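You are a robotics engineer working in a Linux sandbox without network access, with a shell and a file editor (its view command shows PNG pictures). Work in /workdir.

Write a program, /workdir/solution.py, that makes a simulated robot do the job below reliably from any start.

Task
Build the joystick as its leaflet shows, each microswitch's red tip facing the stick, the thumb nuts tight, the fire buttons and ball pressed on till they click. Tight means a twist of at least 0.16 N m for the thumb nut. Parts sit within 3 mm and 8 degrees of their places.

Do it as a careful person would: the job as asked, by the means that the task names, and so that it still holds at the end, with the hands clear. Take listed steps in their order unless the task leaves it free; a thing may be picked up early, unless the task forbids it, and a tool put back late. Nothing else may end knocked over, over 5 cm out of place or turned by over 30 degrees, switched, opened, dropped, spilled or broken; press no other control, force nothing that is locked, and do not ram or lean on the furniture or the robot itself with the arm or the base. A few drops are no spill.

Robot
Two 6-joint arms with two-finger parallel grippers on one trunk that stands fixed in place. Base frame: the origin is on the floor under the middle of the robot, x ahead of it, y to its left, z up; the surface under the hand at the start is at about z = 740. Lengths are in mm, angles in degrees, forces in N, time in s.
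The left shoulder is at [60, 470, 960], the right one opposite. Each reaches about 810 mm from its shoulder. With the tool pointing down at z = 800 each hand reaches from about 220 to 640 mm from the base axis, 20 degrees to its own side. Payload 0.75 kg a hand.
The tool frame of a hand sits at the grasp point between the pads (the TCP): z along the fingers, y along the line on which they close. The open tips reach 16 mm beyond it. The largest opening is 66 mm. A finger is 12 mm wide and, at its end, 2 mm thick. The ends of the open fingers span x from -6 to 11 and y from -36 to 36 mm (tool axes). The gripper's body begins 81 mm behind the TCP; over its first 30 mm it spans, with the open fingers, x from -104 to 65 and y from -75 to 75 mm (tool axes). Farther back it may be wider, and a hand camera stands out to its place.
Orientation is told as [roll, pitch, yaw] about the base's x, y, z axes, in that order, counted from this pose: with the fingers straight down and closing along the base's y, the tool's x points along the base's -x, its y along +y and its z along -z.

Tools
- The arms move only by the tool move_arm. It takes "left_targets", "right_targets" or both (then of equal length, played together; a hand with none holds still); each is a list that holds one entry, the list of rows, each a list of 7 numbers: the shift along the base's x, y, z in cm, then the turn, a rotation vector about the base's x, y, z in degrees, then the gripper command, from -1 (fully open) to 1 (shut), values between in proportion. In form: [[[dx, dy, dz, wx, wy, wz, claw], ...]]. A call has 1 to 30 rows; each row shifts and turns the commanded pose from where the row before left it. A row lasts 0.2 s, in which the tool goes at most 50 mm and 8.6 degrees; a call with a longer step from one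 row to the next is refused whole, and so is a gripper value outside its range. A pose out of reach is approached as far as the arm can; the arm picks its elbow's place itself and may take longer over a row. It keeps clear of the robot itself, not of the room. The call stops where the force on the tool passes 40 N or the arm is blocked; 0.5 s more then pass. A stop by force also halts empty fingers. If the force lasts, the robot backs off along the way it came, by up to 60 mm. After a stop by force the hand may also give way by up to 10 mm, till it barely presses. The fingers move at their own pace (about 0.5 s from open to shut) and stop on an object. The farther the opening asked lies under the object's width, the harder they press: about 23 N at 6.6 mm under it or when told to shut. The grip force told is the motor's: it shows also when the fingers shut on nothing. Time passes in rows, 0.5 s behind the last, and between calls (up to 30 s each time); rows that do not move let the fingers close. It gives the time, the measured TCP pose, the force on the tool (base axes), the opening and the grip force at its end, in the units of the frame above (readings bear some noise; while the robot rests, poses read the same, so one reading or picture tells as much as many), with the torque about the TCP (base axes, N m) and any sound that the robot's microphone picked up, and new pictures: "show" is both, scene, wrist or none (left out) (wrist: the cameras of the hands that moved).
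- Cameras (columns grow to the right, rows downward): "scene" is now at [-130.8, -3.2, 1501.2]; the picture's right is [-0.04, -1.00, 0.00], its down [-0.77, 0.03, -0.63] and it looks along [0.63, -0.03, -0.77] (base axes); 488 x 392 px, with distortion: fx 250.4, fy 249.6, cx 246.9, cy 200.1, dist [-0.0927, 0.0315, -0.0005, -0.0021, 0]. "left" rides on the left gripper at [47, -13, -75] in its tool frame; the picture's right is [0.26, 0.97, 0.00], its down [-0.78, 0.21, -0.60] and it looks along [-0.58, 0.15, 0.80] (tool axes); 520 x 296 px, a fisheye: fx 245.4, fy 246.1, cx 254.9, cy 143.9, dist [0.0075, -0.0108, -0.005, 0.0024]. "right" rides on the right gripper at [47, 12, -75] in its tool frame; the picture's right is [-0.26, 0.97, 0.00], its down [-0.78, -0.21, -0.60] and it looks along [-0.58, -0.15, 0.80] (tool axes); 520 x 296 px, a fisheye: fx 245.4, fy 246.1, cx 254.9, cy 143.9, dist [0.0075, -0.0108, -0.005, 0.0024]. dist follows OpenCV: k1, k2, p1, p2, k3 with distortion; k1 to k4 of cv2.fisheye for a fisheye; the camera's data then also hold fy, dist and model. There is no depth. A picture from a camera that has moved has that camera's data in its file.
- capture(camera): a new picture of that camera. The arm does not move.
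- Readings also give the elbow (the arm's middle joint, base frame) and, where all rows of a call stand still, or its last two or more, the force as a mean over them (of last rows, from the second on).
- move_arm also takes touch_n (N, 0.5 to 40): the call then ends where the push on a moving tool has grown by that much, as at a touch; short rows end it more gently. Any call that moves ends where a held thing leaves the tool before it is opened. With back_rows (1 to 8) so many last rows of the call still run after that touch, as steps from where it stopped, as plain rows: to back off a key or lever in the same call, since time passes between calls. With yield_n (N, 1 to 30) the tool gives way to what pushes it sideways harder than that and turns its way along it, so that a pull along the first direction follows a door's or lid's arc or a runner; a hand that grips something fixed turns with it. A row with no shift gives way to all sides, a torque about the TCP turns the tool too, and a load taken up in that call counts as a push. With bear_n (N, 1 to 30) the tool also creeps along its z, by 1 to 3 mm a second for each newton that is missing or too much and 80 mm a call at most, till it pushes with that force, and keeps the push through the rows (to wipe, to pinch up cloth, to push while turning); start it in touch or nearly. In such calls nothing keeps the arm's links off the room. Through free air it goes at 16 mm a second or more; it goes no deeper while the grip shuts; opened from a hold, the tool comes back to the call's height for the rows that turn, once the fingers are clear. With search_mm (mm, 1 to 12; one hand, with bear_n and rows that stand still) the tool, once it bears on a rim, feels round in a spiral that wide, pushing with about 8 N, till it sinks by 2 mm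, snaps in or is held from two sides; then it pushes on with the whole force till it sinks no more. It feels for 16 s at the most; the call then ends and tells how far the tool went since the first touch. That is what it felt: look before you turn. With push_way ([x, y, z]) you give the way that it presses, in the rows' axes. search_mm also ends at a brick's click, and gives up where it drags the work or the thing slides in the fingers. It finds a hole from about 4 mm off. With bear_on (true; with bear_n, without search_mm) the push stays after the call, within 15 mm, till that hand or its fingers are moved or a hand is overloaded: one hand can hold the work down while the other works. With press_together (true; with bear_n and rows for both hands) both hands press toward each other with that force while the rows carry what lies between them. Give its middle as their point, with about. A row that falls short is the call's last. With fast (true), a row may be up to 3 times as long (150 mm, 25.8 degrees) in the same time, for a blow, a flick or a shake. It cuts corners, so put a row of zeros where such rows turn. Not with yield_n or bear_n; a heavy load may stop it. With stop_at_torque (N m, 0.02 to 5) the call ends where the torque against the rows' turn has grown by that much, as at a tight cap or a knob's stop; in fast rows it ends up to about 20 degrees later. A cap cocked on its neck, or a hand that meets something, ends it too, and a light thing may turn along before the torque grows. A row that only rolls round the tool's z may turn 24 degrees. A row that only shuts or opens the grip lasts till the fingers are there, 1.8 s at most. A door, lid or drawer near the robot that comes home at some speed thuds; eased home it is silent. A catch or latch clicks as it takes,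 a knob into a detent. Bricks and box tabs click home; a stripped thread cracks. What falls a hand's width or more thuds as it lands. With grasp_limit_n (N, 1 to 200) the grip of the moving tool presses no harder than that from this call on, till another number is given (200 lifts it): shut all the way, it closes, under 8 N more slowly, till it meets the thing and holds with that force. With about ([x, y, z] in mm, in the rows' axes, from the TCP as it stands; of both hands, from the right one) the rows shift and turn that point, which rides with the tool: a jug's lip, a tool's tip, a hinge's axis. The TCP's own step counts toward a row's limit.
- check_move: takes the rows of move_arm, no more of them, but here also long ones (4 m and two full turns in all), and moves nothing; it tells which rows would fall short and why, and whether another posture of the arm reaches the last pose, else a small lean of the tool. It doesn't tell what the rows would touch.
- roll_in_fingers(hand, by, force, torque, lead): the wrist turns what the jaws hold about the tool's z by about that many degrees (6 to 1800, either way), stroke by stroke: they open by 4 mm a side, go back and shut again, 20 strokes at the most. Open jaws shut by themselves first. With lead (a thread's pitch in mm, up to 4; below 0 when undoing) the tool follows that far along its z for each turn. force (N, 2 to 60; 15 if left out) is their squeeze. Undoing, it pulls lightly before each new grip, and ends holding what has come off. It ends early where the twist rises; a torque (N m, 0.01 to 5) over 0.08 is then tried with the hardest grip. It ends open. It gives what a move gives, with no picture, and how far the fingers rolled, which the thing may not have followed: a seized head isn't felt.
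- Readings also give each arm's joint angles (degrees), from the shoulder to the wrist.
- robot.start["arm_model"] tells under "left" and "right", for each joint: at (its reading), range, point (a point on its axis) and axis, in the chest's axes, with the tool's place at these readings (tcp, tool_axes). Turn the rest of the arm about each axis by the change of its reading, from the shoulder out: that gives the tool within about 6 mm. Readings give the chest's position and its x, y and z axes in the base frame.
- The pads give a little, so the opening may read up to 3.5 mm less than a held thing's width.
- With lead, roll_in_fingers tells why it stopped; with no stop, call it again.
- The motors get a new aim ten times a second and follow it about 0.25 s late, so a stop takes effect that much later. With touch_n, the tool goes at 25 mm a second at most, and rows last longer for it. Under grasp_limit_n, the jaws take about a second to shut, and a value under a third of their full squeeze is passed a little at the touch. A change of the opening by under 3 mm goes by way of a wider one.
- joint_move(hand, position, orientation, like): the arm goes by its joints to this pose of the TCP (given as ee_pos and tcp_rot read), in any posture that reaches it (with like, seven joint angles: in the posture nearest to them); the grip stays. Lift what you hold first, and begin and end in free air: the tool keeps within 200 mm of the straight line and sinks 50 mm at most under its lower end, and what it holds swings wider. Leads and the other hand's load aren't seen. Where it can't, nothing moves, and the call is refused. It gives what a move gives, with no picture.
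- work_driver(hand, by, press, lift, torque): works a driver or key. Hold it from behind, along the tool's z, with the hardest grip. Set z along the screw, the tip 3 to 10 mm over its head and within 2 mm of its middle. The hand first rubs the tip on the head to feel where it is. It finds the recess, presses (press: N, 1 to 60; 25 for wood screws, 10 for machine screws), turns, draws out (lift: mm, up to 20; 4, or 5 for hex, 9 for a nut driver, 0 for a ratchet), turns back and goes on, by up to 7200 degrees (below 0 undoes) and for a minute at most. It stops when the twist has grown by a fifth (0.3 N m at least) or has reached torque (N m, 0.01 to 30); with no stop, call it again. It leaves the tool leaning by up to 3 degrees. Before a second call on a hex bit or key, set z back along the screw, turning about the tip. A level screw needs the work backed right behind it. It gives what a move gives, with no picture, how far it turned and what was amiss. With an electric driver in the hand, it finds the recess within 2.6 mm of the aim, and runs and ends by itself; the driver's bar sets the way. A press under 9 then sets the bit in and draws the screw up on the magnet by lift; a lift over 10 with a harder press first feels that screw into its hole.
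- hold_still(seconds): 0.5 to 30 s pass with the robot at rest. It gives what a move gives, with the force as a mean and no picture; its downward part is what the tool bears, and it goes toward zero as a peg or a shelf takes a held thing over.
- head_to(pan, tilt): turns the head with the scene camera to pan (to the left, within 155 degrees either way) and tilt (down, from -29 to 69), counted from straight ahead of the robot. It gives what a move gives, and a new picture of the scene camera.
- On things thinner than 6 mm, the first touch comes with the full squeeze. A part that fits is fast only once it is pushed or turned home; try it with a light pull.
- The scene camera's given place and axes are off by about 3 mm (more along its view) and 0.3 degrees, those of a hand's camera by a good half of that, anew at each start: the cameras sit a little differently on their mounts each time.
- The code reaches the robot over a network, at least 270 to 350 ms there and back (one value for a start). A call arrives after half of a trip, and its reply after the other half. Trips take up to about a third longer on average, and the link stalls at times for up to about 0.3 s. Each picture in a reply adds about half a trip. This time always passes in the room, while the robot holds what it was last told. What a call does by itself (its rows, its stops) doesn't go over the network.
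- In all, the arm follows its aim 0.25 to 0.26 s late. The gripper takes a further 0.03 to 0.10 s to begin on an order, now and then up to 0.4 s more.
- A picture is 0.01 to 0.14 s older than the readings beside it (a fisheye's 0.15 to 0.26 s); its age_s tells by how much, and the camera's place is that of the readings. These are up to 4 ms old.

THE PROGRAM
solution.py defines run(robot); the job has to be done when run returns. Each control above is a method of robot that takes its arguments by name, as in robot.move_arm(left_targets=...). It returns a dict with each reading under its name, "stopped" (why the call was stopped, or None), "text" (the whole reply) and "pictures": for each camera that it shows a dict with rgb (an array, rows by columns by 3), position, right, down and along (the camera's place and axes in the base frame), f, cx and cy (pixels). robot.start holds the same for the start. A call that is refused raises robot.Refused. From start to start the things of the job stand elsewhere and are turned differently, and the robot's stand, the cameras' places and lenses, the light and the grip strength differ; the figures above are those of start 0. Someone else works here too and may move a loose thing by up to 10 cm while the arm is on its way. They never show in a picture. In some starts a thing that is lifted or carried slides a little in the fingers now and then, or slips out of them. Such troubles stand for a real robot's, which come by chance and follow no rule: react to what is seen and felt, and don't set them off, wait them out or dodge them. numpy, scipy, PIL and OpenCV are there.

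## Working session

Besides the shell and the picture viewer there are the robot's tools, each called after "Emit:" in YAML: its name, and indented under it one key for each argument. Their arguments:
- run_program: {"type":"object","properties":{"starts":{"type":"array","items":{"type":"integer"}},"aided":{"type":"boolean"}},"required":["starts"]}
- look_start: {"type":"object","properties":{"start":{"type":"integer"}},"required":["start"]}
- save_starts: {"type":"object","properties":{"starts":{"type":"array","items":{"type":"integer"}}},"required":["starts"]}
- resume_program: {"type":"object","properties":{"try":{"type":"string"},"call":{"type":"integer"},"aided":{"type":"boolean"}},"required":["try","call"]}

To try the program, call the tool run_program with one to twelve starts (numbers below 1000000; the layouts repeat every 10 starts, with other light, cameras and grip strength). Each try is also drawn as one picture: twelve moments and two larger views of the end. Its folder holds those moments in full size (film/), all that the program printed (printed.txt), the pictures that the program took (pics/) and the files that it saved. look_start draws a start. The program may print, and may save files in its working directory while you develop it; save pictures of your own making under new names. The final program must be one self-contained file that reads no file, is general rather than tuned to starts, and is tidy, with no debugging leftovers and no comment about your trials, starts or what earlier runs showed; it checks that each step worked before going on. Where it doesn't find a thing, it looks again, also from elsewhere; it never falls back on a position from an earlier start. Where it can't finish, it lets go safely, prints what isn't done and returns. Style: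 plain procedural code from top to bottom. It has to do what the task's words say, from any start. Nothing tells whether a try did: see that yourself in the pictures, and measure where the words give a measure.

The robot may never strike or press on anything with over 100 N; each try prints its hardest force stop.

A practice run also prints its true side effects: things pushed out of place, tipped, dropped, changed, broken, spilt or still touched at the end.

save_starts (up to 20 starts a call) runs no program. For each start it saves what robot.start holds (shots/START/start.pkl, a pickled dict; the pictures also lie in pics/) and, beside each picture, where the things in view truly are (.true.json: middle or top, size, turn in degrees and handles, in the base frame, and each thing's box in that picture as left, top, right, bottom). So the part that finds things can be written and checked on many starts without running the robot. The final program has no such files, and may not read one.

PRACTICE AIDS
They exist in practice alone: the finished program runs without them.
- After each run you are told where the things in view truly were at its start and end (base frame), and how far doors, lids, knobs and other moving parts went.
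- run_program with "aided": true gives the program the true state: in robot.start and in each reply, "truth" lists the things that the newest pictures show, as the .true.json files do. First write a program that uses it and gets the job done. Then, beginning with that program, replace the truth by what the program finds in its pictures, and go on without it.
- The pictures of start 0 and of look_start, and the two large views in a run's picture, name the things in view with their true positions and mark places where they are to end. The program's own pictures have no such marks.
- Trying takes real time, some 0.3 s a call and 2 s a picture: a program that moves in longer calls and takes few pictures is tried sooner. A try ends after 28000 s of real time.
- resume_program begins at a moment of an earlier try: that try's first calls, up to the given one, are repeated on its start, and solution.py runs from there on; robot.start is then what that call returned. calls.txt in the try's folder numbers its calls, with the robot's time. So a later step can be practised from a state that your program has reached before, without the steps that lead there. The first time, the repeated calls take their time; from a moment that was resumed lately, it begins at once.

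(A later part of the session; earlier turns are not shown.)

```bash
cd /workdir && cat src/a_pose.py src/b_arm.py src/d_things.py
```

```text
"""Builds the joystick of the leaflet. Lengths are in mm, angles in degrees, poses 4 x 4 in the base frame."""
import itertools

import cv2
import numpy as np
from scipy.optimize import least_squares
from scipy.spatial.transform import Rotation

TABLE = 740.0
HANDS = ("left", "right")
OTHER = dict(left="right", right="left")
UP = np.array([0.0, 0.0, 1.0])


class Trouble(Exception):
    """A step did not work."""


# ------------------------------------------------------------------------------------------ poses

def frame(shift=(0, 0, 0), turn=(0, 0, 0)):
    """The pose of a shift and a rotation vector."""
    T = np.eye(4)
    T[:3, :3] = cv2.Rodrigues(np.radians(np.array(turn, float)))[0]
    T[:3, 3] = shift
    return T


def flat(x, y, z=0.0, yaw=0.0):
    return frame((x, y, z), (0, 0, yaw))


def inv(T):
    out = np.eye(4)
    out[:3, :3] = T[:3, :3].T
    out[:3, 3] = -T[:3, :3].T @ T[:3, 3]
    return out


def apply(T, points):
    return np.asarray(points, float) @ T[:3, :3].T + T[:3, 3]


def turn_of(T):
    return Rotation.from_matrix(T[:3, :3]).as_rotvec(degrees=True)


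def six(T):
    return np.r_[T[:3, 3], turn_of(T)]


def yaw_of(T):
    return np.degrees(np.arctan2(T[1, 0], T[0, 0]))


def tilt_of(T):
    return np.degrees(np.arccos(np.clip(T[2, 2], -1, 1)))


def raised(T, height):
    return flat(0, 0, height) @ T


def wrap(angle):
    return (angle + 180) % 360 - 180


def norm(v):
    return float(np.linalg.norm(v))


def unit(v):
    return v / (np.linalg.norm(v, axis=-1, keepdims=True) + 1e-12)


# ------------------------------------------------------------------------------------------- arms
# An arm's six angles: heading, pitch of the upper arm, elbow bend, forearm roll, wrist bend, tool roll.

FRICTION = np.array([0.15, 1.3, 0.45, 0.14, 0.24, 0.19])   # how far a joint trails its command
SOFTNESS = np.array([0.3, 0.3, 0.15, 0.55, 0.55, 0.55])    # how far it gives way, degrees per N m
FINGERS_DOWN = np.diag([-1.0, 1.0, -1.0, 1.0])
TIP = (4.2, 0.0, 16.5)   # the middle between the fingertips, in the tool frame
arms = {}
now = {}


def spin(axis, angle):
    """Rotation matrices about one of the axes, for an array of angles."""
    c, s = np.cos(np.radians(angle)), np.sin(np.radians(angle))
    i, j = (axis + 1) % 3, (axis + 2) % 3
    R = np.zeros(np.shape(angle) + (3, 3))
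    R[..., axis, axis], R[..., i, i], R[..., j, j], R[..., i, j], R[..., j, i] = 1, c, c, -s, s
    return R


def links(hand, q):
    """Elbow, wrist and tool pose at joint angles q (one set or many)."""
    arm, q = arms[hand], np.asarray(q, float)
    upper = spin(2, q[..., 0]) @ spin(1, q[..., 1])
    fore = upper @ spin(1, q[..., 2])
    R = fore @ spin(0, q[..., 3]) @ spin(1, q[..., 4]) @ spin(0, q[..., 5]) @ spin(1, 90.0)
    elbow = arm["shoulder"] + arm["lengths"][0] * upper[..., 0]
    wrist = elbow + arm["lengths"][1] * fore[..., 0]
    T = np.zeros(q.shape[:-1] + (4, 4))
    T[..., :3, :3], T[..., :3, 3], T[..., 3, 3] = R, wrist + arm["lengths"][2] * R[..., 2], 1
    return elbow, wrist, T


def forward(hand, q):
    return links(hand, q)[2]


def solve(hand, T):
    """Joint angles for tool poses; the elbow's bend is negative where the arm is too short."""
    a, b, c = arms[hand]["lengths"]
    v = T[..., :3, 3] - c * T[..., :3, 2] - arms[hand]["shoulder"]
    span = np.linalg.norm(v, axis=-1)
    bend = np.arccos(np.clip((span**2 - a * a - b * b) / (2 * a * b), -1, 1))
    heading = np.degrees(np.arctan2(v[..., 1], v[..., 0]))
    pitch = np.degrees(-np.arcsin(v[..., 2] / span) - np.arctan2(b * np.sin(bend), a + b * np.cos(bend)))
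    bend = np.degrees(bend)
    M = np.swapaxes(spin(2, heading) @ spin(1, pitch + bend), -1, -2) @ T[..., :3, :3] @ spin(1, -90.0)
    wrist = np.degrees([np.arctan2(M[..., 1, 0], -M[..., 2, 0]), np.arccos(np.clip(M[..., 0, 0], -1, 1)),
                        np.arctan2(M[..., 0, 1], M[..., 0, 2])])
    return np.stack([heading, pitch, bend - np.maximum(span - a - b, 0), *wrist], -1)


def jacobian(hand, q, point=(0, 0, 0)):
    """Shift of a point that rides with the tool, and turn of the tool, per degree of each joint."""
    T = forward(hand, q + np.vstack([np.zeros(6), 0.01 * np.eye(6)]))
    return np.array([np.r_[apply(M, point) - apply(T[0], point), turn_of(M @ inv(T[0]))] for M in T[1:]]).T / 0.01


def read_pose(hand):
    T = frame(now["reply"][hand + "_ee_pos"])
    T[:3, :3] = Rotation.from_euler("xyz", now["reply"][hand + "_tcp_rot"], degrees=True).as_matrix()
    return T @ FINGERS_DOWN


def read_joints(hand):
    return solve(hand, read_pose(hand))


def joints(hand):
    """The true joint angles: the motors' readings plus their calibrated offsets."""
    return read_joints(hand) + arms[hand]["offset"]


def tool(hand):
    return forward(hand, joints(hand))


def opening(hand):
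    return now["reply"][hand + "_gripper_width"]


def set_up_arm(hand):
    start = now["robot"].start
    model = start["arm_model"][hand]
    point = np.array(model["point"] + [model["tcp"]])[[1, 3, 5, 7]]
    arms[hand] = arm = dict(shoulder=point[0] + np.round(start["chest position"], -1), side=np.sign(point[0, 1]),
                            lengths=np.linalg.norm(np.diff(point, axis=0), axis=1), offset=np.zeros(6), claw=-1.0, held=None)
    arm["causes"] = np.r_[5, 5, 0, 0, 2, FRICTION, np.zeros(6)]
    arm["doubt"] = np.diag(np.r_[np.zeros(6), 25, 25, 1, 1, 4, np.square(0.3 * FRICTION), np.full(6, 0.04)])
    lose_command(hand)
    limits = np.delete(np.array(model["range"]), 2, 0)
    zero = (arm["command"] - np.delete(model["at"], 2)) * [0, 1, 1, 0, 1, 0]
    arm["low"], arm["high"] = limits[:, 0] + zero, limits[:, 1] + zero
    arm["low"][2], arm["low"][4] = 12, 8


def slack(hand, q):
    """How many degrees each of the true joint angles keeps from its limits."""
    arm = arms[hand]
    reading = q - arm["offset"]
    return np.minimum(reading - arm["low"], arm["high"] - reading)


def call(name, **arguments):
    try:
        reply = getattr(now["robot"], name)(**arguments)
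    except now["robot"].Refused as refusal:
        raise Trouble(f"the robot refused a call: {refusal}") from None
    now["reply"] = {**now["reply"], **reply}
    now["clicks"] += any(sound in str(reply.get("heard")) for sound in ("click", "snap"))
    return now["reply"]


def drive(hand, commands, pace=1.0, **options):
    """Play commanded joint angles, in rows short enough for the arm. Tells whether they all ran."""
    arm = arms[hand]
    rows = []
    for q in np.clip(commands, arm["low"] - 3, arm["high"] - 0.2):
        longest = [12, 12, np.clip((min(q[2], arm["command"][2]) - 25) / 4, 1.5, 12), 12, 12, 12]
        for count in range(1 + int(np.abs((q - arm["command"]) / longest).max()), 400):
            T = forward(hand, np.linspace(arm["command"], q, count + 1))
            shift = np.diff(T[:, :3, 3], axis=0)
            turn = Rotation.from_matrix(T[1:, :3, :3] @ np.swapaxes(T[:-1, :3, :3], 1, 2)).as_rotvec(degrees=True)
            if np.linalg.norm(shift, axis=1).max() < 40 * pace and np.linalg.norm(turn, axis=1).max() < 8.4:
                break
        rows += np.c_[shift / 10, turn, np.full(count, arm["claw"])].tolist()
        arm["command"] = q
    for first in range(0, len(rows), 30):
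        reply = call("move_arm", **{hand + "_targets": [rows[first:first + 30]]}, **options)
        if reply["stopped"] or "out of reach" in reply["text"]:
            lose_command(hand)
            if arm["held"] and "left the tool" in str(reply["stopped"]):
                lose_thing(hand)
            return False
    return True


def lag_terms(hand, q, way):
    """How far each joint trails its command per unit of each cause: weights on the links, friction, drift."""
    here, there = (np.c_[elbow[:, 2], wrist[:, 2], 100 * T[:, 2, :3]] for elbow, wrist, T in (links(hand, [q]), links(hand, q + np.eye(6))))
    return np.c_[0.057 * SOFTNESS[:, None] * (there - here), np.diag(way), np.eye(6)]


def learn_lag(hand, way, travelled):
    """After a move through free air, refine the causes of lag and the commanded pose, as a Kalman filter does."""
    arm, q = arms[hand], read_joints(hand)
    per_offset = np.linalg.inv(jacobian(hand, q))
    per_offset[:, 3:] = per_offset[:, 3:] @ read_pose(hand)[:3, :3]
    H = np.c_[-per_offset, lag_terms(hand, q, way)]
    P = arm["doubt"] + np.diag(np.r_[np.zeros(17), 0.002 + 0.01 * np.minimum(travelled, 3)])
    gain = P @ H.T @ np.linalg.inv(H @ P @ H.T + np.diag(np.where(way, 0.1, 3 * FRICTION) ** 2))
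    change = gain @ (arm["command"] - q - H[:, 6:] @ arm["causes"])
    arm["command"] = arm["command"] + per_offset @ change[:6]
    arm["causes"], arm["doubt"] = arm["causes"] + change[6:], P - gain @ H @ P


def lose_command(hand):
    """The robot has set its commanded pose anew, to about where the tool is."""
    arms[hand]["command"] = read_joints(hand)
    arms[hand]["doubt"] += np.diag(np.r_[[64] * 3, [1] * 3, np.zeros(17)])


def lose_thing(hand):
    kind, arms[hand]["held"] = arms[hand]["held"]["kind"], None
    raise Trouble(f"the {kind} has slipped out of the fingers")


def step_to(hand, path, free=True, **options):
    """Go through true joint angles, each joint led by its lag."""
    arm = arms[hand]
    path = np.vstack([read_joints(hand), np.atleast_2d(path) - arm["offset"]])
    way, commands = np.zeros(6), []
    for before, q in zip(path, path[1:]):
        turns = np.where(np.abs(q - before) > 0.02, np.sign(q - before), way)
        led = [before] * bool(turns[1] != way[1] and np.abs(q - before).max() > 0.6)
        led += list(np.linspace(before, q, 2 + int(abs(q[2] - before[2]) / 15))[1:])
        commands += [angles + lag_terms(hand, angles, turns) @ arm["causes"] for angles in led]
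        way = turns
    if not drive(hand, commands + commands[-1:], **options):
        return False
    if free:
        learn_lag(hand, way, np.ptp(path, axis=0))
    return True


def glide(hand, goal, **options):
    """Go to a tool pose along a straight line."""
    start = tool(hand)
    change = six(inv(start) @ goal)
    count = 1 + int(norm(change[:3]) / 15)
    path = solve(hand, np.array([start @ frame(*np.split(change * k / count, 2)) for k in range(1, count + 1)]))
    path[:, 2] = np.maximum(path[:, 2], 8)
    return step_to(hand, path, **options)


def settle(hand, goal, within=0.6, point=TIP, tries=4):
    """Bring a point that rides with the tool to its place in the goal pose; the wrist makes the small amends."""
    for _ in range(tries):
        q = joints(hand)
        T = forward(hand, q)
        error = np.r_[apply(goal, point) - apply(T, point), turn_of(goal @ inv(T))]
        if norm(error[:2]) < within and abs(error[2]) < 0.4 + within and norm(error[3:]) < 0.6 + within:
            return True
        wanted = solve(hand, goal) - q
        free = np.abs(wanted) > [0.3, 0, 0.4, 0, 0, 0]
        free[1] = free[2] or abs(error[2]) > 0.7
        weight = np.array([1, 1, 1, 0.2, 0.2, 1])
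        change = np.zeros(6)
        change[free] = np.linalg.lstsq(jacobian(hand, q, point)[:, free] * weight[:, None], error * weight, rcond=None)[0]
        step_to(hand, q + (wanted if np.abs(wanted).max() > 2 else change))
    return False


def claw_for(width):
    return float(np.clip(1 - width / 33, -1, 1))


def set_fingers(hand, width):
    """Open or shut the fingers, with the arm at ease."""
    if arms[hand]["held"]:
        step_to(hand, joints(hand), free=False)
    arms[hand]["claw"] = claw_for(width)
    drive(hand, [arms[hand]["command"]])


# ---------------------------------------------------------------------------- the joystick's parts

STICK = -18.0   # the stick's place along the case, whose x axis points to the buttons' end
GATE_HEIGHT = 18.0   # the gate plate lies this high on the rest, which is described in the plate's frame
SHAFT_ON_REST = flat(0, 40, -10)


def case_solids():
    solids = [block(0, 0, 92, 55, 3, 40, BLACK, hole=(89.1, 52.1), corner=7), block(0, 0, 87, 50, 7.5, 8.5, SHINY, corner=3),
              block(0, 0, 89.2, 52.2, 4, 5, (26, 25, 26), weight=0), rod(STICK, 0, 13.25, 8.5, 13.2, CREAM, hole=10.6)]
    for quarter in range(4):
        (x, y, _), *pins = apply(flat(STICK, 0, 0, 90 * quarter), [(21.15, 6, 0), (15.5, -5, 0), (25.5, 17, 0)])
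        solids.append(block(x, y, *np.roll((7.25, 14), quarter), 8.5, 20.1, CREAM))
        solids += [rod(x, y, 1.1, 20.1, 25.5, STEEL, weight=0.5) for x, y, _ in pins]
    for end in (-1, 1):
        solids += [rod(STICK + 46 * end, 0, 4.35, 8.5, 31, CREAM), rod(STICK + 46 * end, 0, 2.1, 31, 38.8, STEEL, weight=0.5),
                   rod(79 * end, 0, 5.1, 8.5, 40, BLACK), rod(79 * end, 0, 2.5, 40, 51.2, STEEL, weight=0.5)]
    return solids


SOLIDS = dict(
    case=case_solids(),
    bush=[rod(0, 0, 10, 1, 11.5, BLUE, hole=4.55)],
    switch=[block(0, 0, 8.05, 14.05, 0, 10.05, GREY, corner=1.2), rod(-5, -11, 1.45, 9.1, 10.12, DARK), rod(5, 11, 1.45, 9.1, 10.12, DARK),
            block(-5.2, -6, 1.8, 1.8, 9.1, 10.12, RED), block(-9, -6, 1, 2.2, 3, 7, RED),
            block(-3.5, 18, 0.8, 4, 4.7, 5.3, BRASS, weight=0.3), block(3.5, 18, 0.8, 4, 4.7, 5.3, BRASS, weight=0.3)],
    shaft=[rod(0, 0, 4.1, 0, 11, SHINY, weight=0.3), rod(0, 0, 9, 11, 18, CREAM), rod(0, 0, 4.1, 18, 68, SHINY), rod(0, 0, 3.2, 68, 80, SHINY)],
    gate=[block(0, 0, 54.6, 15.2, 0, 6, YELLOW, hole=(6.6, 6.6), corner=3), rod(-46, 0, 2.75, 5, 6.02, DARK), rod(46, 0, 2.75, 5, 6.02, DARK)],
    rest=[block(0, 20, 62, 40, -18, -10, WOOD), rod(0, 40, 9, -10, 0.5, WOOD, weight=0),
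          block(-35, 0, 4, 17, -10, 0, WOOD, weight=0), block(35, 0, 4, 17, -10, 0, WOOD, weight=0)],
    cover=[block(18, 0, 92.2, 55.1, 0, 4.3, PLATE, corner=7), rod(0, 0, 21.8, 4.3, 14, BLACK, hole=8.85),
           rod(-61, 0, 3.3, 3, 4.32, DARK, weight=0.3), rod(97, 0, 3.3, 3, 4.32, DARK, weight=0.3),
           rod(62, -27, 17, 3, 4.32, BLACK, hole=12.2), rod(62, 27, 17, 3, 4.32, BLACK, hole=12.2)],
    nut=[rod(0, 0, 7, 0, 4.2, BRASS, weight=0), rod(0, 0, 11.7, 4.2, 14.9, BRASS, hole=2.8)],
    button=[rod(0, 0, 11.4, 0, 17.5, ORANGE), rod(0, 0, 14.6, 17.5, 21.7, ORANGE), rod(0, 0, 10.55, 21.7, 28.8, ORANGE)],
    washer=[rod(0, 0, 18, 0, 2.5, CREAM, hole=4.95), rod(0, 0, 8.7, 2.5, 11.7, CREAM, hole=4.95)],
    ball=[globe(16.9, 32, RED)],
)
ROUND = ("bush", "shaft", "nut", "button", "washer", "ball")

# The leaflet's steps. Turns are those that a part may have on its seat. Heights count from the seat: the part comes
# in at clear, meets what guides it at entry, is in below home, and is lowered to release. The fingers then open by gap.
ANY_TURN = range(0, 360, 15)
STEPS = {kind: dict(zip(("seats", "turns", "clear", "entry", "home", "release", "gap"), step)) for kind, step in dict(
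    bush=([flat(STICK, 0, 8.5, 29)], range(0, 360, 90), 22, 4.7, 3.3, 0.8, 12),
    switch=([flat(STICK, 0, 0, 90 * k) @ flat(20.5, 6, 20.1) for k in range(4)], (0,), 20, 5.2, 2.0, 0, 3.2),
    shaft=([flat(STICK, 0, 9)], ANY_TURN, 30, 11.5, 3.0, 0, 14),
    gate=([flat(STICK, 0, 31)], (0, 180), 66, 7.8, 3.2, 1.5, 8),
    cover=([flat(STICK, 0, 40)], (0,), 57, 11.2, 3.0, 0, 14),
    nut=([flat(-79, 0, 44), flat(79, 0, 44)], ANY_TURN, 22, 7.2, 6.3, 5, 18),
    button=([flat(44, -27, 26.5), flat(44, 27, 26.5)], ANY_TURN, 30, 17.5, 12, 0, 16),
    washer=([flat(STICK, 0, 54)], ANY_TURN, 47, 35, 4.0, 0, 16),
    ball=([flat(STICK, 0, 77)], ANY_TURN, 24, 12, 10, 0, 18),
).items()}


def moved(solids, T):
    """Solids as seen from a frame in which they stand at T, a pose turned by quarters."""
    out = [dict(s, at=apply(T, (*s["at"], 0))[:2], z=tuple(np.add(s["z"], T[2, 3]))) for s in solids]
    for s in out:
        if s["form"] == "block" and abs(T[0, 0]) < 0.5:
            s["half"] = s["half"][::-1]
        if s["form"] == "globe":
            s["middle"] = apply(T, s["middle"])
    return out


def hull_points(solids):
    """Points all over the outside of solids."""
    points = []
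    for s in solids:
        for z in np.linspace(*s["z"], 7 if s["form"] == "globe" else 2 + int(np.ptp(s["z"]) / 20)):
            if s["form"] == "block":
                points += [(*(s["at"] + s["half"] * (u, v)), z) for u in np.linspace(-1, 1, 2 + int(s["half"][0] / 8))
                           for v in np.linspace(-1, 1, 2 + int(s["half"][1] / 8))]
            else:
                radius = s["half"] if s["form"] == "rod" else np.sqrt(max(1, s["half"] ** 2 - (z - s["middle"][2]) ** 2))
                points += list(circle((*s["at"], z), radius, 5)[0])
    return np.array(points)


HULL = {kind: hull_points(solids) for kind, solids in SOLIDS.items()}


def distance(solids, points):
    """Roughly how far points lie outside of solids."""
    x, y, z = np.moveaxis(points, -1, 0)
    nearest = np.full(x.shape, np.inf)
    for s in solids:
        dx, dy = np.abs(x - s["at"][0]), np.abs(y - s["at"][1])
        if s["form"] == "block":
            side = np.maximum(dx - s["half"][0], dy - s["half"][1])
            hole = -np.inf if s["hole"] is None else np.minimum(s["hole"][0] - dx, s["hole"][1] - dy)
        else:
            side = np.hypot(dx, dy) - s["half"]
            hole = -np.inf if s["hole"] is None else s["hole"] - s["half"] - side
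        nearest = np.minimum(nearest, np.maximum(np.maximum(side, hole), np.maximum(s["z"][0] - z, z - s["z"][1])))
    return nearest
```

```bash
cd /workdir && cat src/g_plan.py src/k_finish.py src/l_job.py
```

```text
# --------------------------------------------------------------------------------- choosing a grip

def hold(width, low, bite, lean, yaws=(0,), places=((0, 0),), rolls=(0,), play=6.0, give=4.5):
    """A way to hold a thing: its width there, the height of the fingertips, how far behind them the grip's middle lies,
    how far the hand may lean while it fits the part (below 0: for carrying only), the room beside each open finger,
    and how far under the width the opening may read."""
    return dict(width=width, low=low, bite=bite, lean=lean, yaws=yaws, places=places, rolls=rolls,
                opening=width + 2 * play, least=width - give)


HOLDS = dict(
    case=[hold(3, 17, 12, -1, (0, 180), ((0, 53.5), (0, -53.5)), (0, -9, 9, -18, 18), play=7, give=2.7)],
    bush=[hold(19.5, 8.3, 1.7, 0), hold(20, 3, 4, -1)],
    switch=[hold(16, 2.5, 3.5, 0, (90, 270), ((0, 3),)),
            hold(16, 2, 4, -1, (90, 270, 70, 110, 250, 290), ((0, 1),), (0, -8, 8), play=10),
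            hold(35, 2, 4, -1, (0, 180, 20, 160, 200, 340), ((0, 3.5),), play=8, give=9),
            hold(16, 2, 4, -1, (50, 130, 230, 310), ((0, 1),), play=15)],
    shaft=[hold(8.3, 24, 5, 48)],
    gate=[hold(30, -0.5, 3, 32, rolls=(0, -9, 9, -18, 18)),
          hold(30, -0.5, 3, -1, (0, -20, 20), ((-46, 0), (46, 0), (-20, 0), (20, 0)), (0, -9, 9, -18, 18), play=9)],
    cover=[hold(43, 5.5, 4, 40, range(0, 360, 15))],
    nut=[hold(24, 5, 4.5, 0, places=((-3.6, 0),)), hold(24, 5, 4.5, -1)],
    button=[hold(21.2, 23.5, 3, 24), hold(29, 13, 7, -1)],
    washer=[hold(17.2, 4, 3.5, 24)],
    ball=[hold(35, 6.5, 8, 16)],
)
LEANS = (-44, *range(-40, 41, 8), 44, 48, 52, 56)   # above 0, the hand's camera is on the low side and looks ahead
TURNS = {kind: np.array([flat(0, 0, 0, yaw) for yaw in range(0, 360, 15 if kind in ROUND else 180 if kind == "gate" else 360)])
         for kind in HOLDS}


def pick_options(hand, kind, T, way):
    """The grips of a way to hold a thing: each as a tool pose in the thing's frame, with the turned pose of the thing
    at which it is taken best, the cost of that, and the hand's lean."""
    grips, extra, leans = [], [], []
    for place, yaw, lean, roll in itertools.product(way["places"], way["yaws"], LEANS, way["rolls"]):
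        G = flat(0, 0, 0, yaw) @ frame(turn=(0, -lean, 0)) @ frame(turn=(roll, 0, 0)) @ FINGERS_DOWN
        G[:3, 3] = np.r_[place, 0] - apply(G, np.array(TIP) - (0, 0, way["bite"]))
        tips = apply(G, [(x, y * (way["opening"] / 2 + 2), TIP[2]) for x in (-1.1, 9.5) for y in (0, -1, 1)])[:, 2]
        G[2, 3] += max(way["low"] - tips[[0, 3]].min(), TABLE + 1 - T[2, 3] - tips.min())
        grips.append(G)
        leans.append(max(-lean, 2 * lean if kind == "shaft" else lean))   # the shaft's foot stays in the picture
        extra.append((lean / 22) ** 2 + (roll / 9) ** 2 + 0.7 * HOLDS[kind].index(way) +
                     (abs(np.cos(np.radians(yaw))) if kind == "cover" else 1.5 * (yaw % 90 > 0)))
    turned = T @ TURNS[kind]
    costs = pose_costs(hand, turned[:, None] @ grips, way["opening"], 7, 1, kind, np.array(extra))
    return np.array(grips), turned[costs.argmin(0)], costs.min(0), np.array(leans)


def free_seats(kind):
    return np.array([seat for seat in STEPS[kind]["seats"] if all(other != kind or norm((seat - T)[:3, 3]) > 1 for other, T in built)])


def seat_costs(hand, kind, seats, grips, extra=0.0):
    """The seats with all their turns, and the costs of fitting a part there with each grip."""
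    turned = np.array([seat @ flat(0, 0, 0, yaw) for seat in seats for yaw in STEPS[kind]["turns"]])
    poses = known["case"] @ flat(0, 0, STEPS[kind]["release"]) @ turned[:, None] @ grips
    if is_built("cover"):
        extra = extra + 1.5 * np.abs(poses[..., :3, 0] @ known["case"][:3, 0])   # the boss stays in the camera's view
    if kind == "nut":
        extra = extra + np.maximum(solve(hand, poses)[..., 5] + 50, 0) / 40   # the wrist has room for a stroke
    return turned, pose_costs(hand, poses, HOLDS[kind][0]["width"] + 1, 1.5, -2, kind, extra)


def plan_direct(kind, T, seats):
    """The cheapest way to take a part so that it can go straight to one of the seats."""
    plans, way = [], HOLDS[kind][0]
    for hand in HANDS:
        grips, turned, costs, leans = pick_options(hand, kind, T, way)
        total = seat_costs(hand, kind, seats, grips, np.where(leans <= way["lean"], costs, np.inf))[1].min(0)
        best = total.argmin()
        plans.append(dict(cost=total[best], hand=hand, kind=kind, way=way, at=turned[best], grip=grips[best]))
    return min(plans, key=lambda plan: plan["cost"])


def upright_cost(hand, places):
    """The cost of the posture with the fingers straight down at places."""
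    poses = np.tile(FINGERS_DOWN, (len(places), 1, 1))
    poses[:, :3, 3] = places
    return posture_cost(hand, solve(hand, poses) * [1, 1, 1, 1, 1, 0])


def free_places(kind, seats=(), reserved=()):
    """Poses at which a thing can be laid down, and how ill they suit a new, upright grip on it for one of the seats."""
    grid = np.mgrid[260:600:15, -300:301:15, TABLE + 4:TABLE + 5].reshape(3, -1).T
    cost = np.min([upright_cost(hand, grid) + (upright_cost(hand, (known["case"] @ seats)[:, :3, 3]).min(initial=8) if len(seats) else 0)
                   for hand in HANDS], 0)
    room = room_at(grid, kind)
    for T in [*reserved, *[known["case"]] * (kind != "case")]:
        room = np.minimum(room, distance(FOOTPRINT, apply(inv(T), grid)) - 28)
    size = np.abs(HULL[kind][:, :2]).max(0).min()
    cost = np.where(room > size + 20, np.minimum(cost, 30) + (np.maximum(size + 45 - room, 0) / 12) ** 2, np.inf)
    best = [i for i in np.argsort(cost)[:300] if np.isfinite(cost[i])]
    poses = np.array([flat(*grid[i, :2], TABLE, yaw) for i in best for yaw in range(0, 360, 20)]).reshape(-1, 4, 4)
    outline = HULL[kind][cv2.convexHull(HULL[kind][:, :2].astype(np.float32), returnPoints=False)[:, 0]]
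    outline = np.vstack([segment(a, b, 12)[0] for a, b in zip(outline, np.roll(outline, 1, 0))]) * (1, 1, 0) + (0, 0, 4)
    return poses, np.repeat(cost[best], 18) + np.where(room_at(spread(poses, outline), kind).min(-1, initial=99) > 15, 0, np.inf)


def plan_move(kind, T, places, place_costs, hands=HANDS, within=np.inf):
    """The cheapest way to take a thing, with the hand within a distance of its shoulder, and lay it at one of several poses."""
    plans = [dict(cost=np.inf)]
    for hand, way in itertools.product(hands, HOLDS[kind] if len(places) else ()):
        grips, turned, costs, _ = pick_options(hand, kind, T, way)
        costs[np.linalg.norm(spread(turned @ grips, [(0, 0, -80)])[:, 0, :2] - arms[hand]["shoulder"][:2], axis=1) > within] = np.inf
        best = np.argsort(costs)[:16]
        extra = costs[best] + (place_costs + np.linalg.norm(places[:, :2, 3] - T[:2, 3], axis=1) / 300)[:, None]
        total = pose_costs(hand, places[:, None] @ grips[best], way["opening"], 10, 3, kind, extra)
        place, i = np.unravel_index(total.argmin(), total.shape)
        plans.append(dict(cost=total.min(), hand=hand, kind=kind, way=way, at=turned[best[i]], grip=grips[best[i]], to=places[place]))
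    return min(plans, key=lambda plan: plan["cost"])


# Places for the case where both hands reach it from straight above, and how much each is disliked.
STATIONS = [(flat(280 + dx, -15 + dy, TABLE, yaw + turn) @ flat(-STICK, 0), (dx / 15) ** 2 + (dy / 15) ** 2 + (turn / 15) ** 2 + 3 * (yaw > 0))
            for dx in (0, -8) for dy in (0, -12, 15) for yaw in (-90, 90) for turn in (0, -12, 12)]
FOOTPRINT = [block(0, 0, 92, 55, 0, 40, BLACK)]
LIFTING_RANGE = 562.0   # with the case or the hand farther from its shoulder, an arm is too weak to lift the case


# ------------------------------------------------------------------------- bringing a part home

TIGHT = 0.19   # the twist, in N m, that a nut is tightened to


def look_again(hand):
    """Take a picture of the part that was let go last, from where the fingers rose to."""
    goal = solve(hand, known["case"] @ now["unchecked"]["view"])
    if norm((forward(hand, goal) - tool(hand))[:3, 3]) > 12:
        travel(hand, goal, margin=4)
    elif abs(goal[5] - joints(hand)[5]) > 5:
        step_to(hand, np.r_[joints(hand)[:5], goal[5]])
    if opening(hand) < 39:
        set_fingers(hand, 60)
    return snap(hand)


def see_fitted(hand):
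    """The pose, counted from its seat, of the part that was let go last; None if it is not to be seen there."""
    (kind, seat), pic = built[-1], look_again(hand)
    see_case(hand, pic, seat)
    home, others = known["case"] @ seat, [body for i, body in enumerate(bodies()) if i != len(built)]
    T, quality, _ = fit(pic, SOLIDS[kind], home, (1, 1, 2, 1, 1, 1), (6, 4, 3, 2, 2), others)
    for lift in (2, 6):
        askew, better, _ = fit(pic, SOLIDS[kind], raised(home, lift), (4, 4, 3, 15, 15, 8), (10, 8, 6, 4, 3, 2, 2), others)
        if better > quality + 0.1:
            T, quality = askew, better - 0.1
    return inv(home) @ T if quality > 0.7 * GOOD_FIT[kind] else None


def touch_top(hand, point):
    """Set the shut fingertips on a point from above."""
    poses = np.array([flat(*point, yaw) @ FINGERS_DOWN @ frame(-np.array(TIP)) for yaw in ANY_TURN])
    cost = pose_costs(hand, raised(poses, 4), 0, 3, -2, extra=np.abs(solve(hand, poses)[:, 5] - joints(hand)[5]) / 100)
    if not np.isfinite(cost.min()):
        raise Trouble("a part in the case is out of reach")
    goal = poses[cost.argmin()]
    if built[-1][0] in ("gate", "cover", "washer"):
        glide(hand, raised(tool(hand), 30))
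    glide(hand, raised(tool(hand), max(0, goal[2, 3] + 12 - tool(hand)[2, 3])))
    arms[hand]["claw"] = 1.0
    travel(hand, solve(hand, raised(goal, 7)), margin=2)
    settle(hand, raised(goal, 7))
    glide(hand, raised(goal, -2.5), pace=0.1, free=False)


def bear(hand, force):
    """Push straight down with about that force."""
    q = joints(hand)
    step_to(hand, q - 0.0573 * force * SOFTNESS * jacobian(hand, q, TIP)[2], pace=0.15, free=False)


def tamp(hand, pose):
    """Set the fingers on the highest spot of a part that lies askew, and stir it toward the middle of its seat."""
    kind, seat = built[-1]
    points = apply(known["case"] @ seat @ pose, HULL[kind] * (0.7, 0.7, 1))
    touch_top(hand, points[points[:, 2].argmax()])
    middle, there = swung(hand, joints(hand), 2.5), -(known["case"] @ seat)[:2, :2] @ pose[:2, 3]
    spots = [there * k for k in np.linspace(0, 1, 6)] + [there + 1.6 * spin(2, angle)[:2, 0] for angle in range(0, 720, 40)] + [there]
    step_to(hand, [middle + wrist_turns(hand, middle, np.r_[spot, 0, 0], TIP) for spot in spots], free=False)
    bear(hand, 5)
    glide(hand, raised(tool(hand), 30), pace=0.3)


def press_till_click(hand):
    """Push harder and harder on what is under the fingers, till it clicks."""
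    for force in (6, 11, 16, 21, 26):
        if not now["clicks"]:
            bear(hand, force)


def grip_nut(hand, seat, height, offset):
    """Look at the nut on its stud, take the case to lie under it, and grip it at an offset from the wrist's axis."""
    home, pic = known["case"] @ seat, look_again(hand)
    T, quality, _ = locate(pic, SOLIDS["nut"], [raised(home, height)], 14, (4, 4, 1.5, 0.5, 0.5, 1), bodies()[:len(built)])
    if quality < 0.7 * GOOD_FIT["nut"]:
        if see_fitted(hand) is None:
            built.pop()
            now["unchecked"] = None
        raise Trouble("the nut is not where it was")
    known["case"] = flat(*(T - home)[:2, 3]) @ known["case"]
    turned, quality, _ = fit(pic, assembly(), known["case"], (0.3, 0.3, 0.1, 0.1, 0.1, 3), pivot=seat[:3, 3])
    known["case"] = turned if quality > 0.35 else known["case"]
    goal = flat(*T[:2, 3], T[2, 3] + 23.5, yaw_of(tool(hand) @ FINGERS_DOWN)) @ FINGERS_DOWN @ flat(-offset, 0)
    glide(hand, raised(goal, 0.5), pace=0.2)
    settle(hand, goal, 0.6, (0, 0, 12), 2)
    set_fingers(hand, 0)
    step_to(hand, swung(hand, joints(hand), 1.0), free=False)
    return T[2, 3] - home[2, 3]


def roll(hand, angle, step, **options):
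    """Turn the wrist by an angle, so much in each row. Tells whether it came to the end."""
    return drive(hand, [arms[hand]["command"] + np.eye(6)[5] * turn for turn in np.arange(step, angle + 0.1, step)], **options)


def screw_down(hand, seat):
    """Turn the nut down in long strokes, and then in short ones till two of them have been stopped by a twist of TIGHT."""
    state = now["unchecked"]
    for _ in range(25):
        if sum(state["stops"]) >= 2 and state["height"] < 1:
            return
        state["height"] = grip_nut(hand, seat, state["height"], TIP[0] if state["seated"] else 0.8)
        if state["seated"]:
            state["seated"] = not roll(hand, 36, 3, stop_at_torque=TIGHT if len(state["stops"]) < 3 else 0.165)
            state["stops"].append(state["seated"])
            state["view"] = state["view"] @ flat(0, 0, 0, 9)   # the next grip meets the nut's corners otherwise
            if state["seated"]:
                roll(hand, 14, 2)
        else:
            state["seated"] = not roll(hand, min(STROKE, 165 - joints(hand)[5]), 8, stop_at_torque=0.1)
        step_to(hand, joints(hand), free=False)
        let_go(hand, 42, 18)
    raise Trouble("the nut does not get tight")


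def take_back(hand, pose):
    """Grip the part that was let go last as it was held, and lift it off its seat."""
    (kind, seat), held = built[-1], now["unchecked"]["held"]
    spot, yaw = apply(inv(held["pose"]), TIP), 0 if kind in ROUND else yaw_of(pose)
    goal = known["case"] @ seat @ flat(*apply(pose, spot), yaw) @ frame(-spot) @ inv(held["pose"])
    set_fingers(hand, held["way"]["width"] + STEPS[kind]["gap"] / 2 + 3)
    glide(hand, raised(goal, 14))
    settle(hand, raised(goal, 14))
    glide(hand, goal, pace=0.1, free=False)
    built.pop()
    now["unchecked"] = None
    grip(hand, kind, held["way"], held["pose"], 15)


def bring_home(hand):
    """Check the part that was let go last, and screw, press or tamp it till it sits as it should."""
    kind, seat = built[-1]
    aside, above = (3.5, 9) if kind == "shaft" else (2.5, 2.5)
    if kind == "nut":
        screw_down(hand, seat)
    for tries in range(5):
        pose = see_fitted(hand)
        if pose is None:
            if now["unchecked"].setdefault("missed", tries) < tries:
                built.pop()
                now["unchecked"] = None
                raise Trouble(f"the {kind} is not on its seat")
            now["unchecked"]["view"] = now["unchecked"]["view"] @ frame((-12, 0, -8))
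        elif kind in ("button", "ball") and not now["clicks"]:
            touch_top(hand, apply(known["case"] @ seat @ pose, (0, 0, HULL[kind][:, 2].max())))
            press_till_click(hand)
            glide(hand, raised(tool(hand), 25), pace=0.3)
        elif kind in ("nut", "button", "ball") or (norm(pose[:2, 3]) < aside and pose[2, 3] < above and tilt_of(pose) < 7):
            now["unchecked"] = None
            return
        elif tries < 3 and kind != "shaft":
            tamp(hand, pose)
        else:
            take_back(hand, pose)
            break
    raise Trouble(f"the {kind} does not sit as it should")


# ------------------------------------------------------------------------------------- the whole job

PATIENCE = 7   # how many mishaps a step may have


def holder():
    return next((hand for hand in HANDS if arms[hand]["held"]), None)


def fetch(kind):
    """Take a part in a grip that fits it into the case. If it lies where no such grip is to be had, it is laid elsewhere first."""
    seats, near = free_seats(kind), (300, 0)
    for tries in range(5):
        if tries or is_built("cover"):
            get_bearings()
        T = known["rest"] @ SHAFT_ON_REST if kind == "shaft" else find(kind, near)
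        plan = plan_direct(kind, T, seats)
        if plan["cost"] < (np.inf if kind == "shaft" else 7):
            break
        if kind == "shaft":
            raise Trouble("the shaft is out of reach")
        near = shift(kind, T)[:2, 3]
    else:
        raise Trouble(f"there is no way to fit the {kind}")
    if kind == "cover":   # it will hide the case, which is therefore looked at now, from the same posture
        park(OTHER[plan["hand"]])
        travel(plan["hand"], solve(plan["hand"], raised(known["case"] @ seats[0], 18) @ plan["grip"]))
        see_case(plan["hand"], snap(plan["hand"]), seats[0])
    take(plan)


def put_in(hand):
    """Carry the held part over its seat, feel it in and let it go."""
    held = arms[hand]["held"]
    kind = held["kind"]
    turned, costs = seat_costs(hand, kind, free_seats(kind), inv(held["pose"])[None])
    if not np.isfinite(costs.min()):
        raise Trouble(f"the {kind} cannot be fitted as it is held")
    seat = turned[costs.argmin()]
    park(OTHER[hand])
    travel(hand, solve(hand, over(hand, seat, STEPS[kind]["clear"])))
    look_down(hand, seat)
    now["clicks"] = 0
    if kind == "nut":
        feel_floor(hand, seat)
    enter(hand, seat)
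    if kind in ("button", "ball"):
        press_till_click(hand)
    rise = 66 if kind == "shaft" else 20 if kind == "nut" else 30
    view, height = raised(inv(known["case"]) @ over(hand, seat, STEPS[kind]["release"]), rise), height_of(hand, seat)
    built.append((kind, seat))
    now["unchecked"] = dict(hand=hand, held=held, view=view, height=height, seated=False, stops=[])
    let_go(hand, opening(hand) + STEPS[kind]["gap"], rise)


def build_in(kind):
    """Build in the next part of a kind, going on from where the last try ended. Tells whether all of that kind are in."""
    if not now["unchecked"]:
        if not holder():
            if not is_built("cover") and not bring_case():
                return False
            fetch(kind)
        put_in(holder())
    bring_home(now["unchecked"]["hand"])
    return not len(free_seats(kind))


def put_away(hand):
    """Lay the held thing on a free place; the shaft goes back on its rest."""
    held = arms[hand]["held"]
    kind = held["kind"]
    if kind == "shaft" and "rest" in known:
        places, costs = known["rest"] @ SHAFT_ON_REST @ TURNS[kind], 0.0
    else:
        places, costs = free_places(kind)
    if not len(places):
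        raise Trouble(f"there is no room to lay the {kind} down")
    lay_down(hand, places[pose_costs(hand, places @ inv(held["pose"]), held["way"]["opening"], 10, -20, kind, costs).argmin()])
    now[kind + " taken"] = kind != "shaft"


def recover(trouble):
    """After a mishap, look over the table again. Unless only the case was lost, a held part is laid down to be taken anew."""
    print(f"Trying again, as {trouble}.")
    if holder() and arms[holder()]["held"]["kind"] == "case":
        put_away(holder())
    case_lost = "case" not in known
    get_bearings()
    hand = holder()
    if hand:
        check_grip(hand)
        if arms[hand]["held"]["kind"] != "shaft" and (not case_lost or arms[hand]["held"]["kind"] == "cover"):
            put_away(hand)


def persist(action, *arguments):
    """Repeat an action till it tells that it is done, and put up with some mishaps."""
    trouble, mishaps = None, 0
    for _ in range(30):
        try:
            if trouble:
                recover(trouble)
            trouble = None
            if action(*arguments):
                return
        except Trouble as mishap:
            trouble, mishaps = mishap, mishaps + 1
            if mishaps > PATIENCE:
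                break
    raise trouble or Trouble("a step does not come to an end")


def stand_clear():
    """Lay down what is held and take both hands away."""
    for hand in HANDS:
        try:
            if arms[hand]["held"]:
                put_away(hand)
            park(hand)
        except Trouble as trouble:
            print(f"The {hand} hand is not clear: {trouble}.")


def run(robot):
    try:
        wake_up(robot)
        persist(get_ready)
        for kind in STEPS:
            persist(build_in, kind)
        print("The joystick is built.")
    except Trouble as trouble:
        left = [kind for kind in STEPS if len(free_seats(kind)) or (now["unchecked"] and built[-1][0] == kind)]
        print(f"Stopped, as {trouble}. Not done: {', '.join(left)}.")
    stand_clear()
```

```bash
cd /workdir && cat dev/e50.py && cat dev/x2.py && cat dev/dbg.py && cat dev/sub.py
```

```text
_look_down = look_down
_see_held = see_held
_line_up = line_up
def see_held(hand, pic):
    _see_held(hand, pic); h = arms[hand]['held']; T = tool(hand) @ h['pose']
    log('HELD p%d' % pic['id'], h['kind'], 'touched', h['touched'], 'tilt', tilt_of(T), 'foot', h['pose'][:3, 3], 'true', true_of(h['kind'], T[:3, 3]))
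def line_up(hand, goal):
    h = arms[hand]['held']; h['n'] = h.get('n', 0) + 1
    if h['kind'] in TALL and h['n'] == 1 and D.get('inject', 0) > 0:
        D['inject'] -= 1; rng = np.random.default_rng(int(now['reply']['time_s'] * 10))
        d = unit(tool(hand)[:2, 0]) * rng.choice([-1, 1]) * rng.uniform(2.2, 3.6); log('INJECT', d)
        known['case'] = flat(*d) @ known['case']; goal = flat(*d) @ goal
    _line_up(hand, goal)
def run(robot):
    try:
        wake_up(robot); persist(get_ready); persist(build_in, 'bush')
        get_bearings(); fetch('shaft'); hand = holder()
        for inject in (0, 1, 1):
            D['inject'] = inject
            def once():
                if not now['unchecked']: put_in(hand)
                return True
            persist(once)
            pose = see_fitted(hand)
            if pose is None: break
            if D.setdefault('rounds', 0) < 2: D['rounds'] += 1; take_back(hand, pose)
        persist(build_in, 'shaft'); persist(build_in, 'cover'); D['inject'] = 2; persist(build_in, 'button')
        stand_clear()
    except Exception: log(traceback.format_exc())
    log('END', [k for k, _ in built])
PATIENCE = 4
def _tool_axes(hand, e): return (inv(tool(hand))[:3, :3] @ known['case'][:3, :3] @ (e*(1, 1, 0)))[:2]
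def _cp(prefix): checkpoint('%s_%d' % (prefix, D['n']))
def _tr(kind, seat): 
    c = true_of('case'); t = true_of(kind, (known['case'] @ seat)[:3, 3]) if 'case' in known else []
    if not (c and t): return t, c
    return 'true', (inv(flat(*c[0][0][:2], 740, c[0][1]) @ seat) @ np.r_[t[0][0], 1])[:3], 'yaw %.0f' % wrap(t[0][1] - c[0][1] - yaw_of(seat)), 'tilt', t[0][2], 'case', c[0][0][:2], c[0][1]
_wrap('enter', lambda h, s: (D.update(seat=s), log('ENTER', arms[h]['held']['kind'], h, pose6(s), 'err', part_error(h, s), 'in hand', arms[h]['held']['pose'][:3, 3], 'q', joints(h).round())), lambda r, h, s: (D.pop('seat'), log('IN', part_error(h, s))))
_wrap('put_in', lambda h: _cp('put_' + arms[h]['held']['kind']))
_wrap('bring_home', lambda h: _cp('home_' + built[-1][0]), lambda r, h: (log('DONE', built[-1][0]), _cp('done_' + built[-1][0])))
_wrap('get_ready', None, lambda r: (log('CASE', r, pose6(known['case']) if 'case' in known else None, true_of('case')), _cp('ready' if r else 'case')))
_wrap('lose_thing', lambda h: (log('LOST', arms[h]['held']['kind'], 'at', (tool(h) @ arms[h]['held']['pose'])[:3, 3]), D.update(lost=arms[h]['held']['kind'])))
_wrap('read_table', None, lambda r: 'lost' in D and log('LANDED', true_of(D.pop('lost'))))
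_wrap('let_go', lambda h, *a: D.update(n0=D['n']), lambda r, h, *a: D['n'] - D['n0'] > 4 and log('WEDGED', D['n'] - D['n0']))
_wrap('line_up', lambda h, g: D.update(n0=D['n']), lambda r, h, g: log('  lined', part_error(h, D['seat']), D['n']-D['n0']))
_wrap('see_fitted', None, lambda r, h: log('FITTED', built[-1][0], None if r is None else six(r), *_tr(*built[-1])))
_wrap('bear', None, lambda r, h, f: log('BEAR', f, force(h), apply(inv(known['case']) @ tool(h), TIP), 'clicks', now['clicks']))
_wrap('feel_floor', lambda h, s: D.update(z0=known['case'][2, 3]), lambda r, h, s: log('  floor shift', known['case'][2, 3] - D['z0']))
_wrap('tamp', lambda h, p: log('TAMP'))
_wrap('take_back', lambda h, p: log('TAKE BACK'))
_wrap('rub', lambda h, s, r, p: log('  rub', r))
_wrap('drag_case', lambda p: log('DRAG', p['hand'], pose6(known['case']), pose6(p['poses'][-1])), lambda r, p: log(' dragged'))
_wrap('grip_nut', None, lambda r, h, s, *a: log('NUT', r, opening(h), *_tr('nut', s)))
_wrap('roll', lambda h, *a, **k: D.update(r0=read_joints(h)[5]), lambda r, h, a, *x, **k: log(' roll', a, k, 'ran' if r else 'STOP', read_joints(h)[5] - D['r0'], opening(h), now['reply'][h + '_grip_force']))
_wrap('recover', lambda t: (D.pop('seat', 0), log('TROUBLE', t, '@', ' < '.join(f.name for f in traceback.extract_tb(t.__traceback__)[::-1] if f.name != 'g'))))
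_wrap('examine', None, lambda r, h, k, g, *a, **x: log(' examine', h, k, pose6(g), None if r is None else pose6(r), true_of(k, g[:3, 3])))
_step_to = step_to
def step_to(hand, path, free=True, **k):
    r = _step_to(hand, path, free, **k)
    if not free and 'seat' in D and arms[hand]['held'] and 'case' in known: log('   at', part_error(hand, D['seat']), 'F', force(hand).round())
    return r
_run = run
def run(robot):
    try: _run(robot)
    except Exception: log(traceback.format_exc())
    log('END', [k for k, _ in built])


# ---- development wrapper
import pickle, time, os, traceback
np.set_printoptions(suppress=True, linewidth=200, precision=1)
D = dict(n=0, pics=0, f=open('log.txt', 'w') if os.path.basename(os.getcwd())[:1].isdigit() or True else None)
def log(*a):
    print('[%d %.0f]' % (D['n'], now.get('reply', {}).get('time_s', 0)), *[('%.2f' % x if isinstance(x, (float, np.floating)) else x) for x in a], file=D['f'], flush=True)
def pose6(T): return np.r_[T[:3, 3], tilt_of(T), yaw_of(T)]
_call = call
def call(name, **a):
    r = _call(name, **a); D['n'] += 1
    if r.get('stopped') or name not in ('move_arm', 'capture') or 'out of reach' in r['text'] or 'heard' in r['text'] or 'click' in r['text'] or name == 'x':
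        log('  CALL', name, {k: v for k, v in a.items() if 'targets' not in k}, (r.get('stopped') or '')[:90], '|', 'REACH' * ('out of reach' in r['text']), [l for l in r['text'].split('\n') if l.startswith('heard')] or '')
    return r
_develop = develop
def develop(camera):
    p = _develop(camera); D['pics'] += 1; p['id'] = D['pics']; os.makedirs('dbg', exist_ok=True)
    pickle.dump(dict({k: v for k, v in p.items() if k not in ('smooth',)}, camera=camera, truth=now['reply'].get('truth'), n=D['n'], bodies=bodies(),
                     mount=arms[camera]['mount'] if camera in HANDS else None, held=arms[camera]['held'] if camera in HANDS else None), open('dbg/p%03d.pkl' % p['id'], 'wb'))
    return p
_fit = fit
def fit(pic, solids, guess, doubt, *a, **k):
    t = time.process_time(); out = _fit(pic, solids, guess, doubt, *a, **k); kind = next((n for n, s in SOLIDS.items() if s is solids), 'several')
    log('  fit p%d' % pic['id'], kind, 'q', out[1], pose6(out[0]), 'moved', six(inv(guess) @ out[0]))
    pickle.dump(dict(id=pic['id'], kind=kind, solids=solids, guess=guess, T=out[0], q=out[1], doubt=doubt, a=a, k=k), open('dbg/fits.pkl', 'ab'))
    return out
def checkpoint(name):
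    pickle.dump(dict(arms=arms, now={k: v for k, v in now.items() if k != 'robot'}, known=known, built=built, sightings=sightings, n=D['n']), open('cp_%s.pkl' % name, 'wb'))
    log('CHECKPOINT', name)
def restore(robot, path):
    s = pickle.load(open(path, 'rb')); arms.update(s['arms']); now.update(s['now'], robot=robot, reply=robot.start); known.update(s['known']); built[:] = s['built']; sightings[:] = s['sightings']; D['n'] = s['n']
    now['scene']['id'] = 0; now.setdefault('clicks', 0)
def true_of(name, near=None):
    ts = [t for t in now['reply'].get('truth') or [] if name in t['name']]
    if near is not None: ts = sorted(ts, key=lambda t: norm(np.array(t['centre'][:2]) - near[:2]))[:1]
    return [(t['centre'], t['yaw'], t['tilt']) for t in ts]
def _wrap(name, before=None, after=None):
    f = globals()[name]
    def g(*a, **k):
        if before: before(*a, **k)
        r = f(*a, **k)
        if after: after(r, *a, **k)
        return r
    globals()[name] = g
def _plan(p): return 'none' if 'hand' not in p else '%s %s cost %.1f tilt %.0f at %s q %s' % (p['hand'], p['kind'], p['cost'], 180-tilt_of(p['grip']), pose6(p['at']), solve(p['hand'], p['at'] @ p['grip']).round()) + (' to %s' % pose6(p['to']) if 'to' in p else '')
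_wrap("take", lambda p, **k: log("TAKE", _plan(p)), lambda r, p, **k: log(' taken, width', opening(p['hand']), 'force', now['reply'][p['hand']+'_contact_force']))
_wrap('add_sighting', None, lambda r, h, *a, **k: log(' offset', h, arms[h]['offset'], pose6(r)))
_wrap('lay_down', lambda h, p: log('LAY', pose6(p)))
_wrap('settle', lambda h, g, *a, **k: D.update(e0=apply(tool(h), TIP)-apply(g, TIP), n0=D['n']), lambda r, h, g, *a, **k: log('  settle', D['e0'], '->', apply(tool(h), TIP)-apply(g, TIP), D['n']-D['n0']))
_wrap('survey', lambda: log('SURVEY'))
_drive = drive
def drive(hand, commands, *a, **k):
    c0, q0, t0 = arms[hand]['command'].copy(), read_joints(hand), now['reply']['time_s']; ok = _drive(hand, commands, *a, **k)
    pickle.dump(dict(h=hand, c0=c0, q0=q0, cs=np.array(commands), c1=arms[hand]['command'].copy(), q=read_joints(hand), ok=ok, n=D['n'], t0=t0, t=now['reply']['time_s'], k=k,
                     f=now['reply'][hand+'_contact_force'], held=(arms[hand]['held'] or {}).get('kind')), open('moves.pkl', 'ab'))
    return ok
def force(h): return np.array(now['reply'][h+'_contact_force'])
def sub(f,a,b,n=1):
    f='/workdir/'+f; s=open(f).read(); assert a in s,(f,a); open(f,'w').write(s.replace(a,b) if n==0 else s.replace(a,b,n))
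def between(f,a,b,new):
    f='/workdir/'+f; s=open(f).read(); i=s.index(a); j=s.index(b,i) if b else len(s); open(f,'w').write(s[:i]+new+s[j:])
```

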